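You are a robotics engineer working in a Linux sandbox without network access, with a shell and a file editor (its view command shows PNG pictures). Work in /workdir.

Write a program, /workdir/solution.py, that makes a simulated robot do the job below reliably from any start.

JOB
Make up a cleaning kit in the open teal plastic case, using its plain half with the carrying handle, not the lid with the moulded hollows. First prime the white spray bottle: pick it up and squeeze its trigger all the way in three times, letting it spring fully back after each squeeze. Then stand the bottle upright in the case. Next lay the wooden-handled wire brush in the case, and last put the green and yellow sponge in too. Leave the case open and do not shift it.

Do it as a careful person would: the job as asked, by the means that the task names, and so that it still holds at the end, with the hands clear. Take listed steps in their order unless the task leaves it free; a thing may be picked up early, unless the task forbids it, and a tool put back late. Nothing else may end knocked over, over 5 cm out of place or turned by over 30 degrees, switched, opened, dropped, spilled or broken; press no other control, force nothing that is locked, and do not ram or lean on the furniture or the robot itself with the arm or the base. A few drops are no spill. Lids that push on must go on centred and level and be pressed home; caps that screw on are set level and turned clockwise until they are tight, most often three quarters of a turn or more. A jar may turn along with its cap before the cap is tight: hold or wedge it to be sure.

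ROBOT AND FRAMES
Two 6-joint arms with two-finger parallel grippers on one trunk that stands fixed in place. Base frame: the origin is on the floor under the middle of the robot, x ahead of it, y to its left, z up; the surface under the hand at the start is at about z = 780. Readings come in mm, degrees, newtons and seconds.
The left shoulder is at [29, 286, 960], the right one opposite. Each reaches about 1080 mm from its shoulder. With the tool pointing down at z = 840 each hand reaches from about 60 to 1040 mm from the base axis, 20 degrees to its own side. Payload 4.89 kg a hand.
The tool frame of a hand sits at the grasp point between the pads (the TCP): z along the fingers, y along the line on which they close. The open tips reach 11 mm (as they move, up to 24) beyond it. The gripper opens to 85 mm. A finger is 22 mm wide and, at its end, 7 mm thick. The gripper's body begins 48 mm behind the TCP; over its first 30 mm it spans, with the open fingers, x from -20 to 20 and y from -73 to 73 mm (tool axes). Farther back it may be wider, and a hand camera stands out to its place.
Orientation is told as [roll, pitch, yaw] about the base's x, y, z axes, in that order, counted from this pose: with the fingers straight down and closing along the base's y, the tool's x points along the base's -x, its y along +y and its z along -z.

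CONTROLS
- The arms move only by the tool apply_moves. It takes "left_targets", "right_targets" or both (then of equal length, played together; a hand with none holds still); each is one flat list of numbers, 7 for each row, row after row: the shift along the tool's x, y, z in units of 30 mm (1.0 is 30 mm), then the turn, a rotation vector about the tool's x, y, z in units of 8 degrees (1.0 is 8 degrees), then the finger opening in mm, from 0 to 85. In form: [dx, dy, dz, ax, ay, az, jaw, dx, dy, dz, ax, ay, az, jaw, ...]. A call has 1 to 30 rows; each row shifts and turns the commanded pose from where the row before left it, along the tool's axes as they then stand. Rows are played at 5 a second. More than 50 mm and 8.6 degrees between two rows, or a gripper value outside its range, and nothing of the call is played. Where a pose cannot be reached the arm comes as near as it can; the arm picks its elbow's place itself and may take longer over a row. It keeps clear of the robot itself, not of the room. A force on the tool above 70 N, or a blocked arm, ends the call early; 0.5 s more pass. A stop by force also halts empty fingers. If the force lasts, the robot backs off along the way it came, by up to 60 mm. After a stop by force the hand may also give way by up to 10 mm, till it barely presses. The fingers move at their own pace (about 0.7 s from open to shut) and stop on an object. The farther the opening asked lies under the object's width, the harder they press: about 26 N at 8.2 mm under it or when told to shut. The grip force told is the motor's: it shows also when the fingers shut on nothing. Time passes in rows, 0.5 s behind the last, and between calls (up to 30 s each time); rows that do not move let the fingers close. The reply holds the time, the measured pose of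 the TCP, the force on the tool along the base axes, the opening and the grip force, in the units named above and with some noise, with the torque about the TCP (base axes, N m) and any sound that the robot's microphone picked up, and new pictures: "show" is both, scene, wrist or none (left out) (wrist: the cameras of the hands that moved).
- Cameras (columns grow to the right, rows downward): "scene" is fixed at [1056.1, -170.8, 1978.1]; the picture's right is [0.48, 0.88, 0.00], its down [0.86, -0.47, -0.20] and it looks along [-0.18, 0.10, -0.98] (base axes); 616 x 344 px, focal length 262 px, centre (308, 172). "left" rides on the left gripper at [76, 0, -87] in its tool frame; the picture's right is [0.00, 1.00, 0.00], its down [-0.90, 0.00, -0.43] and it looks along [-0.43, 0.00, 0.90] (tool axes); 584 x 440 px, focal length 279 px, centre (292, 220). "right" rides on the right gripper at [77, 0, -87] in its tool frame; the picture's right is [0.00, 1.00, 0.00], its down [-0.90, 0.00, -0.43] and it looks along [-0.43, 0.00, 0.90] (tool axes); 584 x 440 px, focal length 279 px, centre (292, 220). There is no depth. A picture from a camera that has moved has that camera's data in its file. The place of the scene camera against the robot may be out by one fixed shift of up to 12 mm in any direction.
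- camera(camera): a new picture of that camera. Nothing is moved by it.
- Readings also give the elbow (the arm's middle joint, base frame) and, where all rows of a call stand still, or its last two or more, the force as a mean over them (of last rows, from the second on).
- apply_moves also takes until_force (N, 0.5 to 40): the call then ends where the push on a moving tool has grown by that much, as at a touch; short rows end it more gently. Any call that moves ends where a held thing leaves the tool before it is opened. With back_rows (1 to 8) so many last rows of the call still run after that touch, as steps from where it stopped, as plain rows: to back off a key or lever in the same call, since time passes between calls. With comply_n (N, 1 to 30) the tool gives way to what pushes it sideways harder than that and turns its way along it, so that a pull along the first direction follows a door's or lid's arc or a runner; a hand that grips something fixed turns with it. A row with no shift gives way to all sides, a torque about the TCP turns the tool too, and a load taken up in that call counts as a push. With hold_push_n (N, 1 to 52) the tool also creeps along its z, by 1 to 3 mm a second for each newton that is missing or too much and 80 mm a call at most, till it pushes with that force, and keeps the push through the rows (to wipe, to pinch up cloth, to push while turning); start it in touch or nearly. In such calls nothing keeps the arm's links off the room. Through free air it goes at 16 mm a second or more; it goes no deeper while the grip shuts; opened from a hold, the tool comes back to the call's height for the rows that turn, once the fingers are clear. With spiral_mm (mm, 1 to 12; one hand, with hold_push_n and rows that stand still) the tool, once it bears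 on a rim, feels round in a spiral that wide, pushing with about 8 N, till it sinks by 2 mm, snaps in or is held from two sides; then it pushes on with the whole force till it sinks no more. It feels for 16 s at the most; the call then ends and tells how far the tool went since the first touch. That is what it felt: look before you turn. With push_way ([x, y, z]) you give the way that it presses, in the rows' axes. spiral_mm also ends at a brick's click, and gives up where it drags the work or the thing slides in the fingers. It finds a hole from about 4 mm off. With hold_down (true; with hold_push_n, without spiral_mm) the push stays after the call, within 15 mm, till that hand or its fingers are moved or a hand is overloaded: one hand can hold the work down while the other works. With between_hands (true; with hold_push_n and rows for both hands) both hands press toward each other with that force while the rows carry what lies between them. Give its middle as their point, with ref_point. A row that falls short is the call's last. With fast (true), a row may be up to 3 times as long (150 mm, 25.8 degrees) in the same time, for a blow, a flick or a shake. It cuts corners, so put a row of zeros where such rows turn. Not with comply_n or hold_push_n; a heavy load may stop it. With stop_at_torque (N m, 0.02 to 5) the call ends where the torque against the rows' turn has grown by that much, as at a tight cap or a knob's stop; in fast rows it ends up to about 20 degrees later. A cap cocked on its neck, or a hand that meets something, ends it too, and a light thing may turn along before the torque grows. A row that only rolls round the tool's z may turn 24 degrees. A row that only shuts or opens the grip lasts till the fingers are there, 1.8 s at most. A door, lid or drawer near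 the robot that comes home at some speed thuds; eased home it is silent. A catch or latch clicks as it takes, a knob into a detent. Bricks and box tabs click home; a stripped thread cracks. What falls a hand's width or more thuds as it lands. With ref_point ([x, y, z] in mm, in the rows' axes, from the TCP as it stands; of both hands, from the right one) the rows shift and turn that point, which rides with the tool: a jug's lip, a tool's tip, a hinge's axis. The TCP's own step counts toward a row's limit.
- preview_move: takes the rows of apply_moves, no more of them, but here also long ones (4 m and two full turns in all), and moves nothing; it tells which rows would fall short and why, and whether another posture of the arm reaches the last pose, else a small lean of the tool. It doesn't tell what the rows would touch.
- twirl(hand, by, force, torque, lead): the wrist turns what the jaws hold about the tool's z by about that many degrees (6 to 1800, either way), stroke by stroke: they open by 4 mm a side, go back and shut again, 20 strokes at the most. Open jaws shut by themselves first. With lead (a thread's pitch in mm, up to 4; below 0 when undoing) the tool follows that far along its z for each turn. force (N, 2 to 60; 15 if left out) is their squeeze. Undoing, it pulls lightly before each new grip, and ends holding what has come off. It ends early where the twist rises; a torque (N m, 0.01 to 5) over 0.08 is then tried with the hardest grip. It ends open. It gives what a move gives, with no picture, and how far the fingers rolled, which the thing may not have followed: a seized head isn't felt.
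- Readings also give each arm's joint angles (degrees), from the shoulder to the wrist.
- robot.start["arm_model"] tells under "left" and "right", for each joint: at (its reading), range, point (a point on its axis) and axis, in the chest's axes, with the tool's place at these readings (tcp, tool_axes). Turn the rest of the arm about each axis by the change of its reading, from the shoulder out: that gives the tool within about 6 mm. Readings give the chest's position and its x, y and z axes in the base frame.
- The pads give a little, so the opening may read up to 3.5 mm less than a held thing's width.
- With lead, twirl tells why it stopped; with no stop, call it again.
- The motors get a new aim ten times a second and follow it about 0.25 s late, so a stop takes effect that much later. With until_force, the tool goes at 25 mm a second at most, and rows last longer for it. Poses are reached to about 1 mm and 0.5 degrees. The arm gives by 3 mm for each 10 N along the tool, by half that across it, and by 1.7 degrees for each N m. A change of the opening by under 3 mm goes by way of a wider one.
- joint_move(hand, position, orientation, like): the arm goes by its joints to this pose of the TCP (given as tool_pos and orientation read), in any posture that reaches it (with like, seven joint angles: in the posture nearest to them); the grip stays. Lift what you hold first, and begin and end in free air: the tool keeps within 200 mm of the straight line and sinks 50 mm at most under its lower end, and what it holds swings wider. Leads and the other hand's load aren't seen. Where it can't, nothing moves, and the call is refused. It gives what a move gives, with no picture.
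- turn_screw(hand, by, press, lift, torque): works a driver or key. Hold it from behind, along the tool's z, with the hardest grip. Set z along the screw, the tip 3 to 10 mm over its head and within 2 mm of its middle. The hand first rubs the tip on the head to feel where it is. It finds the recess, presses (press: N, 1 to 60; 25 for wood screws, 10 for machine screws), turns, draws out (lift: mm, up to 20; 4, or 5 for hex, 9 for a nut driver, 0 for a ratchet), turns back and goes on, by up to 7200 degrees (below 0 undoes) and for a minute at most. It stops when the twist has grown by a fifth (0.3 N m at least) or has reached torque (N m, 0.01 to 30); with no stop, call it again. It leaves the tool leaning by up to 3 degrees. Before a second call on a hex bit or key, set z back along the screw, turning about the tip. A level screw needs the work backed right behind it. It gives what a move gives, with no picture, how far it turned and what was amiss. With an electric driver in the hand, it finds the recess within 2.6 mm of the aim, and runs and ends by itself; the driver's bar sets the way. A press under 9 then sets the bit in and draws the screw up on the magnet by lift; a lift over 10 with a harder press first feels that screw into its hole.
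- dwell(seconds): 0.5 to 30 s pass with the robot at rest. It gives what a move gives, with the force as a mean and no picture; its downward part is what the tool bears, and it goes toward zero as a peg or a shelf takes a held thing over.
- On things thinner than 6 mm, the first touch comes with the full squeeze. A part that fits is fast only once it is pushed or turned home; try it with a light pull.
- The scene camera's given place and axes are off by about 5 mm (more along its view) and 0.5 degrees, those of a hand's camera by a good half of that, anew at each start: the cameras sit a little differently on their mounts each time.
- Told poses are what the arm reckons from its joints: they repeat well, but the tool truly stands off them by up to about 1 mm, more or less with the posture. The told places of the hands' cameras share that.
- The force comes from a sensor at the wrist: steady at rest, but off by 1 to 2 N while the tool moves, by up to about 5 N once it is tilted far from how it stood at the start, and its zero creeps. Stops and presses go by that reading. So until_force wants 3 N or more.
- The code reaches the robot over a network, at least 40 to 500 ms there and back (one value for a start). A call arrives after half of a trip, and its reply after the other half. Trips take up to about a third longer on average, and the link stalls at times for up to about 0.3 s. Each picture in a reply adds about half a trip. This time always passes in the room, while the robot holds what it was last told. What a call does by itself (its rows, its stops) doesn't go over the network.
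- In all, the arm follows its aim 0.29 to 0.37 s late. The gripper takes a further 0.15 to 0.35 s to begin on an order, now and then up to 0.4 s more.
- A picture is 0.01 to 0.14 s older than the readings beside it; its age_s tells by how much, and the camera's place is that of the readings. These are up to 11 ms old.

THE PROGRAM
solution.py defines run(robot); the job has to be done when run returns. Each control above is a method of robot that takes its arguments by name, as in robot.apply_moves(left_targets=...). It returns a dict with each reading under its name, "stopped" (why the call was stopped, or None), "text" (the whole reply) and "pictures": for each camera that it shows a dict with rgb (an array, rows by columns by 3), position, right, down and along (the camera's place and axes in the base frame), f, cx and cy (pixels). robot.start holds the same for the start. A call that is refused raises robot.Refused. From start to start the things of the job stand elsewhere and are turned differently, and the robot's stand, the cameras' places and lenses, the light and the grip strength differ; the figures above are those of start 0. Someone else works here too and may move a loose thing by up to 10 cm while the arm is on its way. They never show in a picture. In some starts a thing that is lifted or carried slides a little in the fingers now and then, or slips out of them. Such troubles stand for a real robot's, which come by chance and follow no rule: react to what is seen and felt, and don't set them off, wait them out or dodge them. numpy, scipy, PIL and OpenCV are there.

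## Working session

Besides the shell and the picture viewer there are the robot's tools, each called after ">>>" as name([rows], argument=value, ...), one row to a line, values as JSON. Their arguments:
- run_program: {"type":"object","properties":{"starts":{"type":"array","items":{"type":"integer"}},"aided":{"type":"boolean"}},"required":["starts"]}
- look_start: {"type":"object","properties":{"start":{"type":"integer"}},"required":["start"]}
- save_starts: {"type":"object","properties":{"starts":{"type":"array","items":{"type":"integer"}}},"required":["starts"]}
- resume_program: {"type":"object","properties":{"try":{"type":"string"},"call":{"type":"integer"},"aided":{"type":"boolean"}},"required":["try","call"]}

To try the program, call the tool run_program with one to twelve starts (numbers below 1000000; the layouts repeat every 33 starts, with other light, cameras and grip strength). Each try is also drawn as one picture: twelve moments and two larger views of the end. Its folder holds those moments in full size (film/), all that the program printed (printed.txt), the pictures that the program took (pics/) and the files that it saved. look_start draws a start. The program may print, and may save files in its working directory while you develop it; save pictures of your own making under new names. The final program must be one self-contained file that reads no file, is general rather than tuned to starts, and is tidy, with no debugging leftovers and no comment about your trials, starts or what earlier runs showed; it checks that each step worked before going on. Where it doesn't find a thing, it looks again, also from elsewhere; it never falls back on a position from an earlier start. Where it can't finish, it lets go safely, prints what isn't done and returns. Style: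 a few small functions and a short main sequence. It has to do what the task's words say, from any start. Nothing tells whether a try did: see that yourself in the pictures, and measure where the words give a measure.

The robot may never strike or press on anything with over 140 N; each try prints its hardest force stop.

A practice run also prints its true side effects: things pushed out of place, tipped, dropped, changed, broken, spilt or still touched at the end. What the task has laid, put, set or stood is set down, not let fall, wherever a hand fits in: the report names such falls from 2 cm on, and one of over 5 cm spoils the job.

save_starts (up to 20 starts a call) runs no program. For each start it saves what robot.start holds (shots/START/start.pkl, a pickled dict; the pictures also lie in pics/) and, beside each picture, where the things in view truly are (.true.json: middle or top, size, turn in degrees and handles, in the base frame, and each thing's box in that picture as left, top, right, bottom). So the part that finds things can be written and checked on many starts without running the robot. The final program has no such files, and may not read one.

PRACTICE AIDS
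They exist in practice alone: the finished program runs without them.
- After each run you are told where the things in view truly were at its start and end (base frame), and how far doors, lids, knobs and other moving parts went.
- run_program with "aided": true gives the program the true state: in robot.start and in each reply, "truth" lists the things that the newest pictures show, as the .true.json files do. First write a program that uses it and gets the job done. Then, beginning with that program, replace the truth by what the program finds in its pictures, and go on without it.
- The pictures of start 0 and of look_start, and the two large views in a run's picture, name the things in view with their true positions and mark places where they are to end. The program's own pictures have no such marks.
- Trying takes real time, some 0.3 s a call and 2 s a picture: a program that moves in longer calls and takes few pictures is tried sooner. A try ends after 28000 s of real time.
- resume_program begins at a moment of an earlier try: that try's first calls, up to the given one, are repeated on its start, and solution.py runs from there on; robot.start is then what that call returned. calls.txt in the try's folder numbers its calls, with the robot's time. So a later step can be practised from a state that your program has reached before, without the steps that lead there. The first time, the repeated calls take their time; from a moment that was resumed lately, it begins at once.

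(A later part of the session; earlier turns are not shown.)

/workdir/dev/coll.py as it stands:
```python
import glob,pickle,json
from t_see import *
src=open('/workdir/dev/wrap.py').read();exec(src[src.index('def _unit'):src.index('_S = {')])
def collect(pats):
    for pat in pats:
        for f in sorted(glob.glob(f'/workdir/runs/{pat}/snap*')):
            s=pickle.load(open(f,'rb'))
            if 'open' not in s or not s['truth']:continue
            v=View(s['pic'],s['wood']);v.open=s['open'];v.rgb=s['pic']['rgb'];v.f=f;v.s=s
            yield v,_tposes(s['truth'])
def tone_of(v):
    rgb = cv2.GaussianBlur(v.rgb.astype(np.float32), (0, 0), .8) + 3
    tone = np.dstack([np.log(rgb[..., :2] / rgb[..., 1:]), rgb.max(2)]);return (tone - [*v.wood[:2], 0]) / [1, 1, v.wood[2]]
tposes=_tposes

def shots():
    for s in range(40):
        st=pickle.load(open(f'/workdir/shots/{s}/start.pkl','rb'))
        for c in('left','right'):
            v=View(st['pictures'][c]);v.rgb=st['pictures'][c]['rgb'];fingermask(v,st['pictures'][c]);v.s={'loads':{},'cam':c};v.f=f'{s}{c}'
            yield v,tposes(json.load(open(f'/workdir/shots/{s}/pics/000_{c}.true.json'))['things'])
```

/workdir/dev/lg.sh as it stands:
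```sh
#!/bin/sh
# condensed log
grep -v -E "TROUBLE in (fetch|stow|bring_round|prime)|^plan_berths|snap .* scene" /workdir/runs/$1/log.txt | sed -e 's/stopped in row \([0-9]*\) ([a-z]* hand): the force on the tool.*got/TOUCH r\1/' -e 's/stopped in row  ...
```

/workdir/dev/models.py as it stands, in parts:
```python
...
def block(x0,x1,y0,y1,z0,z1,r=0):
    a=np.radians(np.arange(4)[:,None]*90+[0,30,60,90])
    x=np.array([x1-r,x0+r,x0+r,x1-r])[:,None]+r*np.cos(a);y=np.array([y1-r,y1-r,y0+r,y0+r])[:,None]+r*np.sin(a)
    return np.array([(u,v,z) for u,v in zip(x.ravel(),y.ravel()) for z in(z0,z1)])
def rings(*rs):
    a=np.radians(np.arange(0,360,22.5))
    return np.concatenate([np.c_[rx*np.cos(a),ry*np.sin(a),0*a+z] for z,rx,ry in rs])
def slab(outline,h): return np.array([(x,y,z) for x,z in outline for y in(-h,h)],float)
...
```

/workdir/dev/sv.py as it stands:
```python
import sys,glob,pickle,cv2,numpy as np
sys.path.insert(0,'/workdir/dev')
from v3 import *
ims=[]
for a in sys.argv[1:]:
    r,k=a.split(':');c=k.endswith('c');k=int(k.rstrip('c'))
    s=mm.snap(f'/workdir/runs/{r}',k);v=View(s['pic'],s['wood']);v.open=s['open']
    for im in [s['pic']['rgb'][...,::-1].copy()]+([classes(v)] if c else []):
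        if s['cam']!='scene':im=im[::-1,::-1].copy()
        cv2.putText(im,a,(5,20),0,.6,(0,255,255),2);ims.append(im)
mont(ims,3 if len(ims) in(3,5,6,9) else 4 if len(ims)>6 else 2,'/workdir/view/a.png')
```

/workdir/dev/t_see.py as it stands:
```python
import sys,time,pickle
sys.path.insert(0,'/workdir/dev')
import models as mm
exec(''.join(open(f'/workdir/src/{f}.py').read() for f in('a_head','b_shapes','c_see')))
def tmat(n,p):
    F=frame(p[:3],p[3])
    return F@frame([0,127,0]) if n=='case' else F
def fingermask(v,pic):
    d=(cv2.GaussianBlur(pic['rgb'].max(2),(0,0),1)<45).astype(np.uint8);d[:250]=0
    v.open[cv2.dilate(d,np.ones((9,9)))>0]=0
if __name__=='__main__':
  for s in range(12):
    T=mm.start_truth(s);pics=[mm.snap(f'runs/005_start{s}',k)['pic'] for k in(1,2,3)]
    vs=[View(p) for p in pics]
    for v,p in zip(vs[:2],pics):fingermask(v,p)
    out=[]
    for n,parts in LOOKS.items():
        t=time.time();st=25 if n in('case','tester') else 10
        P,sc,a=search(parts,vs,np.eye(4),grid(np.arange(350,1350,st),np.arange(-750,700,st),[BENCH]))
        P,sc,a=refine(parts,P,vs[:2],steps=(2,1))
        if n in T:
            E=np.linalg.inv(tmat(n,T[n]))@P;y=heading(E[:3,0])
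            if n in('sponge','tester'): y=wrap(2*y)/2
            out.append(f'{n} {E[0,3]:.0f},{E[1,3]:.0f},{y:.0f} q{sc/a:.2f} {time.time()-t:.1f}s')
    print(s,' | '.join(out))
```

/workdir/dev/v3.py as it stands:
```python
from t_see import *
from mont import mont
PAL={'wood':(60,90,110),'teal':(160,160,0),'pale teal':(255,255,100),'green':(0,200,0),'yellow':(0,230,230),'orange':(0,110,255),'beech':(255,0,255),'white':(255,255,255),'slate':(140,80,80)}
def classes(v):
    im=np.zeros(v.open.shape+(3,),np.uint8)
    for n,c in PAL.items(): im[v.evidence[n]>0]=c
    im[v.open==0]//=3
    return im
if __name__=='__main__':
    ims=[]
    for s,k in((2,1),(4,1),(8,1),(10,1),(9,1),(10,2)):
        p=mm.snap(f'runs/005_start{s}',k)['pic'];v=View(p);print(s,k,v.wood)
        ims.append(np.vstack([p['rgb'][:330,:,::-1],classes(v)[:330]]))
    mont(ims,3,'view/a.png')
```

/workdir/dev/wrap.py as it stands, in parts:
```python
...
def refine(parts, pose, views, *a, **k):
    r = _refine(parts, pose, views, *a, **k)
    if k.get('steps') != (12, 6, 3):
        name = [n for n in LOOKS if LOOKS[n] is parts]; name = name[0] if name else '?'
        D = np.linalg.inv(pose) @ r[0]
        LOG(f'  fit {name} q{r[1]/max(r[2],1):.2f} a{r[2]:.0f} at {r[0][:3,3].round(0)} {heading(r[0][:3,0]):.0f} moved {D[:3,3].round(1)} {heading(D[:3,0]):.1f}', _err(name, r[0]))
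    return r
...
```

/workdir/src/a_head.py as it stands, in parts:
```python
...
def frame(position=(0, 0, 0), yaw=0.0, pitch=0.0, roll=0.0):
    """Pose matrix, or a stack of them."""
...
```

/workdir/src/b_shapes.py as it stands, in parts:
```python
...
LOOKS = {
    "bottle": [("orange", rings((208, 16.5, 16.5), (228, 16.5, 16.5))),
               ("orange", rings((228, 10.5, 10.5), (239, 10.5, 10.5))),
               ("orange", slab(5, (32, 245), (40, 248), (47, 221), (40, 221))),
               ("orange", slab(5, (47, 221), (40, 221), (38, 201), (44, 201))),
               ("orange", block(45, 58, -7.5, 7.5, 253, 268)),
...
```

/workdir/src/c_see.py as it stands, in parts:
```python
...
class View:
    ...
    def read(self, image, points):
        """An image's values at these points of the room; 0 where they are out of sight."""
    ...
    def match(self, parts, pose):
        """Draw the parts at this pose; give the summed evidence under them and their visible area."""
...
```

View /workdir/view/a.png

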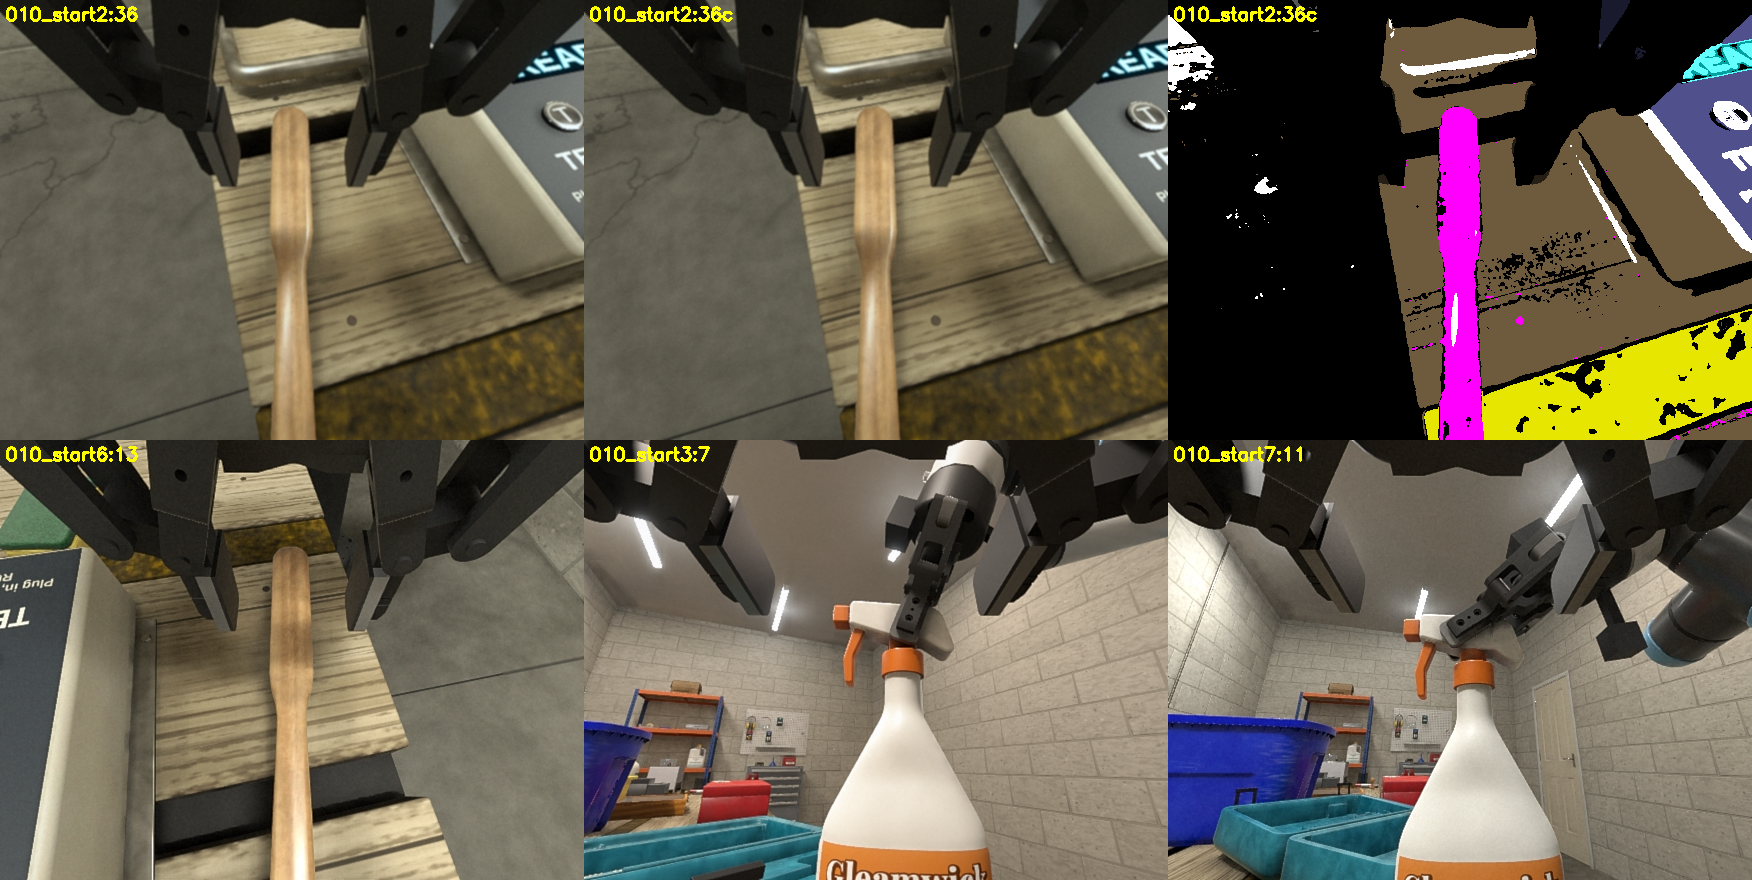

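```bash
cd /workdir/dev && cat > t_dims4.py <<'E'
from coll import *
V=[]
for v,T in collect(['007*','010*']):
    if v.s['cam']!='left' or 'right' not in v.s['loads'] or v.s['loads']['right'][0]!='bottle' or 'bottle' not in T:continue
    P,t=T['bottle']
    Q,e,a=refine(LOOKS['bottle'][:5],P,[v],np.eye(6)[[0,2,4]],(4,2,1,.5))
    s=np.sign(-np.degrees(np.arcsin(Q[2,0]))-2.6)
    P=P@frame([0,0,135],0,s*t)@frame([0,0,-135])
    v.evidence={'orange':v.evidence['orange']};V.append((v,P))
print(len(V))
def f(q):return [("orange", rings((q[0],q[2],q[2]), (q[1],q[2],q[2]))),
               ("orange", rings((q[1], 10.5, 10.5), (q[3], 10.5, 10.5))),
               ("orange", slab(5, (q[4], q[5]), (q[6], q[7]), (q[8], q[9]), (q[10], q[9]))),
               ("orange", slab(5, (q[8], q[9]), (q[10], q[9]), (q[11], q[12]), (q[13], q[12]))),
               ("orange", block(q[14],q[15],-7.5,7.5,q[16],q[17])),
               ("white", rings((q[18], 53, 29), (110, 52, 28)))][:5]
q=np.array([208,228,16.5,239,32,245,40,248,47,221,40,38,201,44,45,58,253,268,96],float)
w=[1/v.match(f(q),P)[1] for v,P in V];sc=lambda q:sum(v.match(f(q),P)[0]*k for (v,P),k in zip(V,w))/len(V)
best=sc(q);print(best)
for st in (2,1,.5):
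    for it in range(5):
        b0=best
        for i in range(len(q)-1):
            for d in(st,-st):
                r=q.copy();r[i]+=d;x=sc(r)
                if x>best+2e-4:best,q=x,r
        if b0==best:break
print(q.tolist(),best)
def err(parts):
    E=[]
    for v,P in V:
        Q,e,a=refine(parts,P@frame([4,0,200],0,3)@frame([0,0,-205]),[v],np.eye(6)[[0,2,4]],(4,2,1,.5));D=np.linalg.inv(P@frame([0,0,205]))@Q@frame([0,0,205])
        E.append([D[0,3],D[2,3],-np.degrees(np.arcsin(D[2,0])),e/a])
    E=np.array(E);print(E.mean(0).round(2),E.std(0).round(2),abs(E).max(0).round(1))
err(f(q))
for z in (92,94,96,98):
    ang=np.radians(np.arange(0,181,22.5))
    band=[('orange',np.array([(53*np.cos(t),29*np.sin(t),zz) for t in ang[k:k+2] for zz in (z-6,z)])) for k in range(1,7)]
    print(z,end=' ');err(f(q)+band)
E
python3 t_dims4.py
```

```text
31
0.5149438114693757
[215.0, 226.0, 16.5, 237.0, 33.0, 245.0, 40.5, 246.0, 48.0, 221.0, 41.0, 40.0, 201.0, 45.0, 47.5, 58.5, 253.0, 264.0, 96.0] 0.5940473381120064
[ 0.44 -0.19 -0.2   0.8 ] [1.12 0.74 0.6  0.04] [3.5 2.  1.6 0.9]
92 [ 0.46  4.09 -0.17  0.82] [1.11 1.63 0.65 0.02] [3.2 7.3 1.8 0.8]
94 [ 0.43  2.55 -0.2   0.85] [1.14 1.23 0.56 0.02] [3.4 5.6 1.9 0.9]
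96 [ 0.51  1.42 -0.15  0.88] [1.14 0.85 0.57 0.02] [3.4 3.5 1.9 0.9]
98 [ 0.51 -0.07 -0.25  0.89] [1.17 0.66 0.58 0.02] [3.4 1.6 2.  0.9]
```

```bash
cd /workdir/dev && python3 - <<'E'
s=open('t_dims4.py').read()
s=s[:s.index('def f(q)')]+'''
def err(parts):
    E=[]
    for v,P in V:
      for d in ([4,0,200],[-3,0,220]):
        Q,e,a=refine(parts,P@frame(d,0,3)@frame([0,0,-205]),[v],np.eye(6)[[0,2,4]],(8,4,2,1,.5));D=np.linalg.inv(P@frame([0,0,205]))@Q@frame([0,0,205])
        E.append([D[0,3],D[2,3],-np.degrees(np.arcsin(D[2,0])),e/a])
    E=np.array(E);print(E.mean(0).round(2),E.std(0).round(2),abs(E).max(0).round(1))
O=[("orange", rings((209, 16.5, 16.5), (227, 16.5, 16.5))),
               ("orange", rings((227, 10.5, 10.5), (238, 10.5, 10.5))),
               ("orange", slab(5, (33, 245), (41, 246), (48, 221), (41, 221))),
               ("orange", slab(5, (48, 221), (41, 221), (40, 201), (45, 201))),
               ("orange", block(47, 58, -7.5, 7.5, 253, 265))]
neck=[("white", rings((180, 13.5, 13.5), (208, 13.5, 13.5)))]
band=[("orange",rings((90,53,29),(97,53,29)))]
sh=[("white", rings((97, 53, 29), (110, 52, 28),(150,30,20)))]
front=[("orange",np.array([(x,y,z) for x,y in ((-30,24),(0,29),(30,24)) for z in (91,98)],float))]
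err(O);err(O+neck);err(O+neck+front);err(O+front);err(O+neck+band);err(O+neck+band+sh)
'''
s=s.replace("v.evidence={'orange':v.evidence['orange']}","v.evidence={c:v.evidence[c] for c in('orange','white')}")
open('t_dims5.py','w').write(s)
E
python3 t_dims5.py
```

```text
31
[-0.04  1.53  1.36  0.66] [1.07 0.8  0.65 0.03] [2.7 3.  3.  0.7]
[ 0.59 -0.87 -0.45  0.77] [1.11 0.67 0.53 0.07] [3.7 2.3 1.7 0.8]
[ 0.27  0.46 -0.04  0.81] [1.22 5.27 1.48 0.25] [ 3.4 30.9  7.5  0.9]
[ 0.24 -0.02  0.49  0.78] [1.02 0.85 0.77 0.02] [2.9 2.9 2.3 0.8]
[ 0.57 -3.82 -0.4   0.51] [1.28 6.62 0.8  0.2 ] [ 3.9 32.2  3.5  0.6]
[ 0.79 -3.94 -0.42  0.63] [1.56 5.43 0.83 0.22] [ 9.5 25.3  5.2  0.8]
```

```bash
cd /workdir && for r in 010_start2 010_start6; do dev/lg.sh $r | awk '/^fetch sponge/{f=1} f' | head -60 | cut -c1-150; echo; done; dev/lg.sh 010_start2 | grep -n -B3 -A3 "no longer" | cut -c1-140 | head -50
```

```text
fetch sponge
 margin 10.5 cpu 0.5
pick_up right sponge
 #156 t397.2 l n1 [428,479,1200,0,0] F[0.2,0.5,0.5] w85.1/42.0 g0.1 
 #157 t402.9 r n20 [689,166,898,33,10] F[0.0,0.2,0.5] w85.1/85.1 g0.0 
 #158 snap 44 right
 fit sponge q0.99 a12717 at [691 169 780.] 35 moved [1 1.1 0 ] 2.5 ERR [-2.4 -0.1 0 ] yaw 0.3 pitch -0.0 tt None
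 #159 t404.5 r n2 [689,168,898,35,10] F[-0.9,0.1,0.7] w85.1/85.1 g0.0 
 #160 t409.6 r n14g [689,167,809,35,10] F[-0.6,0.8,0.7] w85.1/85.1 g0.1 
 #161 t411.2 r n1 [689,167,811,35,10] F[-0.8,0.3,4.9] w85.1/46.0 g7.2 
 #162 t412.7 r n3 [689,167,843,35,10] F[-0.3,0.9,0.4] w85.1/45.5 g5.6 
 #163 snap 45 right
 fit sponge q0.85 a25445 at [691 169 806.] 35 moved [ 0.7 -0 -9 ] 0.0 ERR [-2.7 -0.9 -1.7] yaw -0.0 pitch -0.0 tt None
stow sponge
 margin 11.8 cpu 0.1
 #164 t420.0 r n30 [747,-156,916,-53,10] F[-0.7,1.1,0.4] w85.1/45.5 g5.4 
 #165 t423.3 r n12 [875,-362,916,-89,10] F[-0.5,1.0,0.9] w85.1/45.5 g5.3 
 #166 snap 46 right
 fit sponge q0.83 a25623 at [ 875 -365 879.] -89 moved [0.7 0 0.5] -0.0 ERR [ 0.9 0.1 -1.9] yaw 0.5 pitch -0.8 tt None
 #167 t424.9 r n2 [875,-362,916,-88,10] F[-0.3,0.7,0.9] w85.1/45.5 g5.2 
set_down right
 #168 t430.4 r n16g [875,-362,821,-88,10] F[-0.5,0.7,2.0] w85.1/46.0 g6.3 TOUCH r16
 #169 t431.9 r n1 [875,-362,820,-88,10] F[-0.6,0.4,0.4] w85.1/71.9 g0.0 
 #170 t433.8 r n5 [874,-362,914,-88,9] F[-0.7,0.8,0.1] w85.1/71.9 g0.1 
 #171 snap 47 right
 fit sponge q0.98 a11932 at [ 874 -365 788.] -90 moved [-0 -1 0.] -1.3 ERR [ 0.3 1 -0 ] yaw -1.0 pitch -0.0 tt None
inspect_case
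 #172 t439.8 r n22 [853,-326,1170,7,8] F[-0.7,0.3,0.1] w85.1/84.7 g0.0 
 #173 snap 48 right
 fit case q0.75 a80370 at [ 967 -427 780.] -164 moved [ 0.1 -0 0 ] -0.2 ERR [4.9 0.3 0 ] yaw -0.6 pitch -0.0 tt 0
 #174 t444.6 r n18 [429,-481,1199,0,0] F[0.1,0.8,0.5] w85.1/84.7 g0.1 

fetch sponge
 margin 8.3 cpu 0.3
pick_up right sponge
 #118 t302.5 l n1 [432,478,1201,0,0] F[-0.2,-0.4,-0.1] w85.0/42.0 g0.1 
 #119 t308.9 r n25 [767,100,902,35,0] F[-0.5,-0.2,0.7] w85.0/84.7 g0.1 
 #120 snap 32 right
 fit sponge q1.00 a11680 at [763 98 780.] 36 moved [-5 0 0.] 1.3 ERR [-1.2 0 0 ] yaw 0.7 pitch -0.0 tt None
 #121 t310.2 r n2 [763,97,903,36,0] F[-0.2,0.1,0.1] w85.0/84.7 g0.1 
 #122 t315.1 r n14g [762,98,812,36,0] F[-0.2,0.0,0.3] w85.0/84.7 g0.1 
 #123 t317.6 r n1 [762,98,815,36,0] F[-0.2,0.5,4.5] w85.0/45.1 g7.0 
 #124 t319.0 r n3 [763,99,840,36,0] F[-0.4,-0.2,0.2] w85.0/52.5 g5.9 
 #125 snap 33 right
 fit sponge q0.86 a27699 at [763 99 801.] 36 moved [ 0.7 0 -11.5] -0.0 ERR [-2.2 0 -0.4] yaw 0.7 pitch -3.6 tt None
TROUBLE in pick_up the sponge has slid down to the fingertips
recover
 #126 t320.2 l n1 [432,478,1201,0,0] F[-0.4,-0.7,0.7] w85.0/44.8 g0.1 
 #127 t321.1 r n1 [763,99,840,36,0] F[-0.4,-0.2,-0.1] w85.0/44.8 g4.8 
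 #128 t323.4 r n7g [764,99,817,36,-3] F[-0.6,0.0,2.1] w85.0/44.8 g6.0 TOUCH r6
 #129 t324.8 r n1 [764,100,818,36,-3] F[0.1,0.1,0.1] w85.0/64.8 g0.0 
 #130 t326.3 r n4 [764,100,887,36,-3] F[-0.2,-0.2,-0.1] w85.0/64.8 g0.0 
survey
 #131 t329.4 l n12 [560,217,1301,-5,12] F[0.5,-0.5,0.3] w85.0/64.8 g0.1 
 #132 t335.0 r n22 [623,-258,1302,5,12] F[-0.1,-0.4,0.7] w85.0/84.7 g0.1 
 #133 snap 34 left
 #134 snap 35 right
 fit sponge q0.53 a609 at [1391 -473 780.] -34 moved [0 0 0.] -0.0 ERR [ 734.7 -294.5 -487 ] yaw -40.9 pitch -0.0 tt None
 fit case q0.35 a65266 at [ 999 -276 780.] -65 moved [0 1 0.] 0.0 ERR [3.5 0.9 0 ] yaw -1.0 pitch -0.0 tt 0
 fit tester q0.49 a20539 at [963 260 780.] 44 moved [1 2 0.] 0.4 
inspect_case
 #136 t340.2 r n10 [817,-332,1172,7,8] F[-0.4,-0.3,0.6] w85.0/84.7 g0.0 
 #137 snap 37 right
 fit case q0.24 a61974 at [ 996 -274 780.] -65 moved [-2.1 -2 0 ] 0.4 ERR [ 1.4 -1.1 0 ] yaw -0.5 pitch -0.0 tt 0
TROUBLE in inspect_case the case is not where it was expected
recover
 #138 t341.3 l n1 [560,217,1301,-5,12] F[0.4,-0.3,0.7] w85.0/84.7 g0.0 
 #139 t342.3 r n1 [816,-332,1172,7,8] F[-0.2,-0.7,0.6] w85.0/84.7 g0.1 
survey
 #140 t343.4 l n2 [560,217,1301,-5,12] F[0.4,-0.4,0.4] w85.0/84.7 g0.1 
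 #141 t346.1 r n10 [622,-258,1302,5,12] F[-0.3,-0.2,0.4] w85.0/84.7 g0.0 
 #142 snap 38 left
 #143 snap 39 right
 fit sponge q0.51 a615 at [1393 -468 780.] 145 moved [ 0 -0 0.] -0.0 ERR [ 738.8 -286.4 -486 ] yaw -41.2 pitch -0.0 tt None
 fit case q0.35 a65330 at [ 999 -276 780.] -65 moved [0 1 0.] 0.0 ERR [3.5 0.9 0 ] yaw -1.0 pitch -0.0 tt 0
 fit tester q0.49 a20549 at [962 258 780.] 45 moved [-0 0 0.] 0.0 
inspect_case
 #145 t351.3 r n10 [817,-332,1171,7,8] F[0.1,-0.4,0.4] w85.0/84.7 g0.0 
 #146 snap 41 right
 fit case q0.24 a62172 at [ 996 -274 780.] -64 moved [-3.1 -2 0 ] 0.6 ERR [ 0.3 -1 0 ] yaw -0.3 pitch -0.0 tt 0
TROUBLE in inspect_case the case is not where it was expected

49-TROUBLE in pick_up the bottle has slid down to the fingertips
50-recover
51- #30 t75.1 l n1 [429,479,1201,0,0] F[0.2,-0.3,0.2] w85.1/9.9 g0.0 LEFT r1
52:TROUBLE in recover the bottle is no longer between the fingers
53-recover
54- #31 t76.2 l n1 [429,479,1201,0,0] F[0.5,-0.3,0.1] w85.1/9.9 g0.0 
55- #32 t77.3 r n1 [796,-4,1074,16,40] F[-0.2,1.1,1.0] w85.1/9.9 g0.3 
```

```bash
cd /workdir && python3 dev/sv.py 010_start6:37c 010_start6:33c 010_start2:45c && grep "fit case" runs/010*/log.txt | awk '{print $1,$4}' | sed 's/runs.010_//;s/.log.txt://' | tr '\n' ' '
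```

```text
start2 q0.89 start2 q0.93 start2 q0.89 start2 q0.92 start2 q0.85 start2 q0.93 start2 q0.79 start2 q0.87 start2 q0.75 start3 q0.94 start3 q0.91 start4 q0.89 start4 q0.97 start4 q0.86 start4 q0.97 start4 q0.86 start4 q0.97 start5 q0.91 start6 q0.84 start6 q0.97 start6 q0.78 start6 q0.78 start6 q0.78 start6 q0.78 start6 q0.35 start6 q0.24 start6 q0.35 start6 q0.24 start7 q0.94 start7 q0.97 start7 q0.71 start7 q0.82 start7 q0.63 start7 q0.77 start7 q0.63 start7 q0.76 start7 q0.63 start7 q0.77 
```

View /workdir/view/a.png

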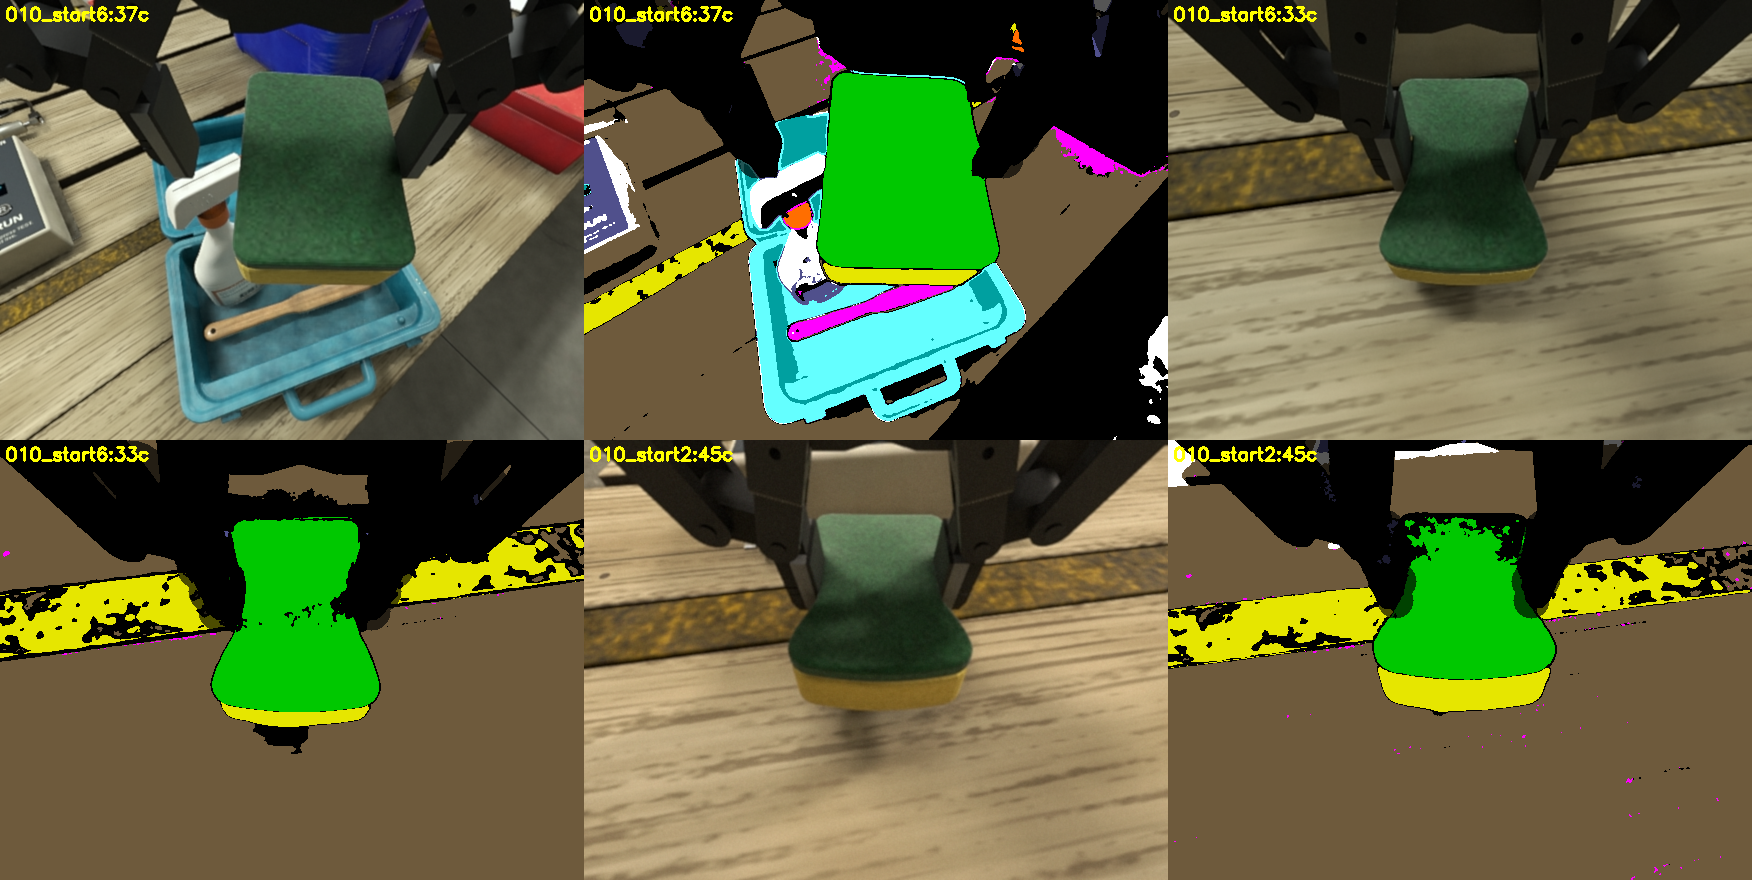

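```bash
cd /workdir/dev && cat t_plan.py t_see2.py t_see.py | cut -c1-220; python3 - <<'E'
import json,glob,numpy as np,collections
D=collections.defaultdict(list)
for s in range(33):
    for t in json.load(open(f'/workdir/shots/{s}/pics/000_scene.true.json'))['things']:
        if 'centre' in t:D[t['name']].append(t['centre'])
for k,v in D.items():v=np.array(v);print(k,len(v),v.min(0),v.max(0))
E
```

```text
from t_see import *
exec(open('/workdir/src/d_plan.py').read())
def things_of(s):
    T=mm.start_truth(s);th={n:tmat(n,p) for n,p in T.items()}
    th['tester']=frame(T['sponge'][:3]+[200,164,0],45)
    return th
def rel(th,P):
    E=np.linalg.inv(th['case'])@P;return int(E[0,3]),int(E[1,3]),int(round(heading(E[:3,0])))
if __name__=='__main__':
  for s in map(int,sys.argv[1:]) if sys.argv[1:] else range(33):
    th=things_of(s);out=[];t=time.time()
    for k,n in enumerate(ORDER):
        G=GRASPS[n]
        if n=='bottle':G=G[G[:,0,2]>-.01]
        pl,m=plan_berths(ORDER[k:],G,th)
        i,j=np.unravel_index(m.argmax(),m.shape);hp=hand_pose_of('right',pl[i]@G[j])
        direct=np.minimum(m.max(0),working_room('right',n,th[n][None],G,th,OPENING[n][0])[0]).max()
        anyp=max(working_room(h,n,th[n]@frame(yaw=np.array(SKEWS[n])),GRASPS[n],th,OPENING[n][0]).max() for h in SIDE)
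        out.append(f'{n[:2]} {m.max():.0f} {rel(th,pl[i])} az{hp[3]:.0f} t{hp[4]:.0f} dir{direct:.0f} any{anyp:.0f}');th[n]=pl[i]
    print(s,' | '.join(out),f'{time.time()-t:.0f}s',flush=True)
from t_see import *
data=pickle.load(open('dev/calpics.pkl','rb'))
for s in range(12):
    T=mm.start_truth(s);pics=[p for k,p in data[:24] if k==s]+[mm.snap(f'runs/005_start{s}',3)['pic']]
    vs=[View(p) for p in pics]
    for v,p in zip(vs[:2],pics):fingermask(v,p)
    out=[]
    for n,parts in LOOKS.items():
        t=time.time();st=25 if n in('case','tester') else 10
        P,sc,a=search(parts,vs,np.eye(4),grid(np.arange(350,1350,st),np.arange(-750,700,st),[BENCH]))
        P,sc,a=refine(parts,P,vs[:2],steps=(2,1))
        if n=='tester':T[n]=np.r_[T['sponge'][:3]+[200,164,0],45]
        E=np.linalg.inv(tmat(n,T[n]))@P;y=heading(E[:3,0])
        if n in('sponge','tester'): y=wrap(2*y)/2
        out.append(f'{n} {E[0,3]:.0f},{E[1,3]:.0f},{y:.0f} q{sc/a:.2f} {time.time()-t:.1f}s')
    print(s,' | '.join(out))
import sys,time,pickle
sys.path.insert(0,'/workdir/dev')
import models as mm
exec(''.join(open(f'/workdir/src/{f}.py').read() for f in('a_head','b_shapes','c_see')))
def tmat(n,p):
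    F=frame(p[:3],p[3])
    return F@frame([0,127,0]) if n=='case' else F
def fingermask(v,pic):
    d=(cv2.GaussianBlur(pic['rgb'].max(2),(0,0),1)<45).astype(np.uint8);d[:250]=0
    v.open[cv2.dilate(d,np.ones((9,9)))>0]=0
if __name__=='__main__':
  for s in range(12):
    T=mm.start_truth(s);pics=[mm.snap(f'runs/005_start{s}',k)['pic'] for k in(1,2,3)]
    vs=[View(p) for p in pics]
    for v,p in zip(vs[:2],pics):fingermask(v,p)
    out=[]
    for n,parts in LOOKS.items():
        t=time.time();st=25 if n in('case','tester') else 10
        P,sc,a=search(parts,vs,np.eye(4),grid(np.arange(350,1350,st),np.arange(-750,700,st),[BENCH]))
        P,sc,a=refine(parts,P,vs[:2],steps=(2,1))
        if n in T:
            E=np.linalg.inv(tmat(n,T[n]))@P;y=heading(E[:3,0])
            if n in('sponge','tester'): y=wrap(2*y)/2
            out.append(f'{n} {E[0,3]:.0f},{E[1,3]:.0f},{y:.0f} q{sc/a:.2f} {time.time()-t:.1f}s')
    print(s,' | '.join(out))
spray bottle 33 [ 567. -147.  915.] [1074.  175.  915.]
wire brush 33 [496. -11. 800.] [788. 441. 801.]
sponge 33 [693.  99. 796.] [799. 205. 796.]
tool case 33 [ 819. -441.  816.] [1099. -195.  816.]
steel surface plate 32 [382.   0. 786.] [488. 106. 786.]
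tester test key 25 [814. 251. 852.] [885. 357. 852.]
spray bottle trigger 22 [ 584. -133. 1005.] [1035.  157. 1005.]
tester run key 14 [880. 185. 852.] [951. 291. 852.]
outer tool case latch 7 [ 480. -712.  894.] [862. -12. 894.]
inner tool case latch 10 [ 463. -642.  894.] [891.  53. 894.]
tool case lid 8 [ 658. -542.  816.] [ 907. -137.  816.]
```

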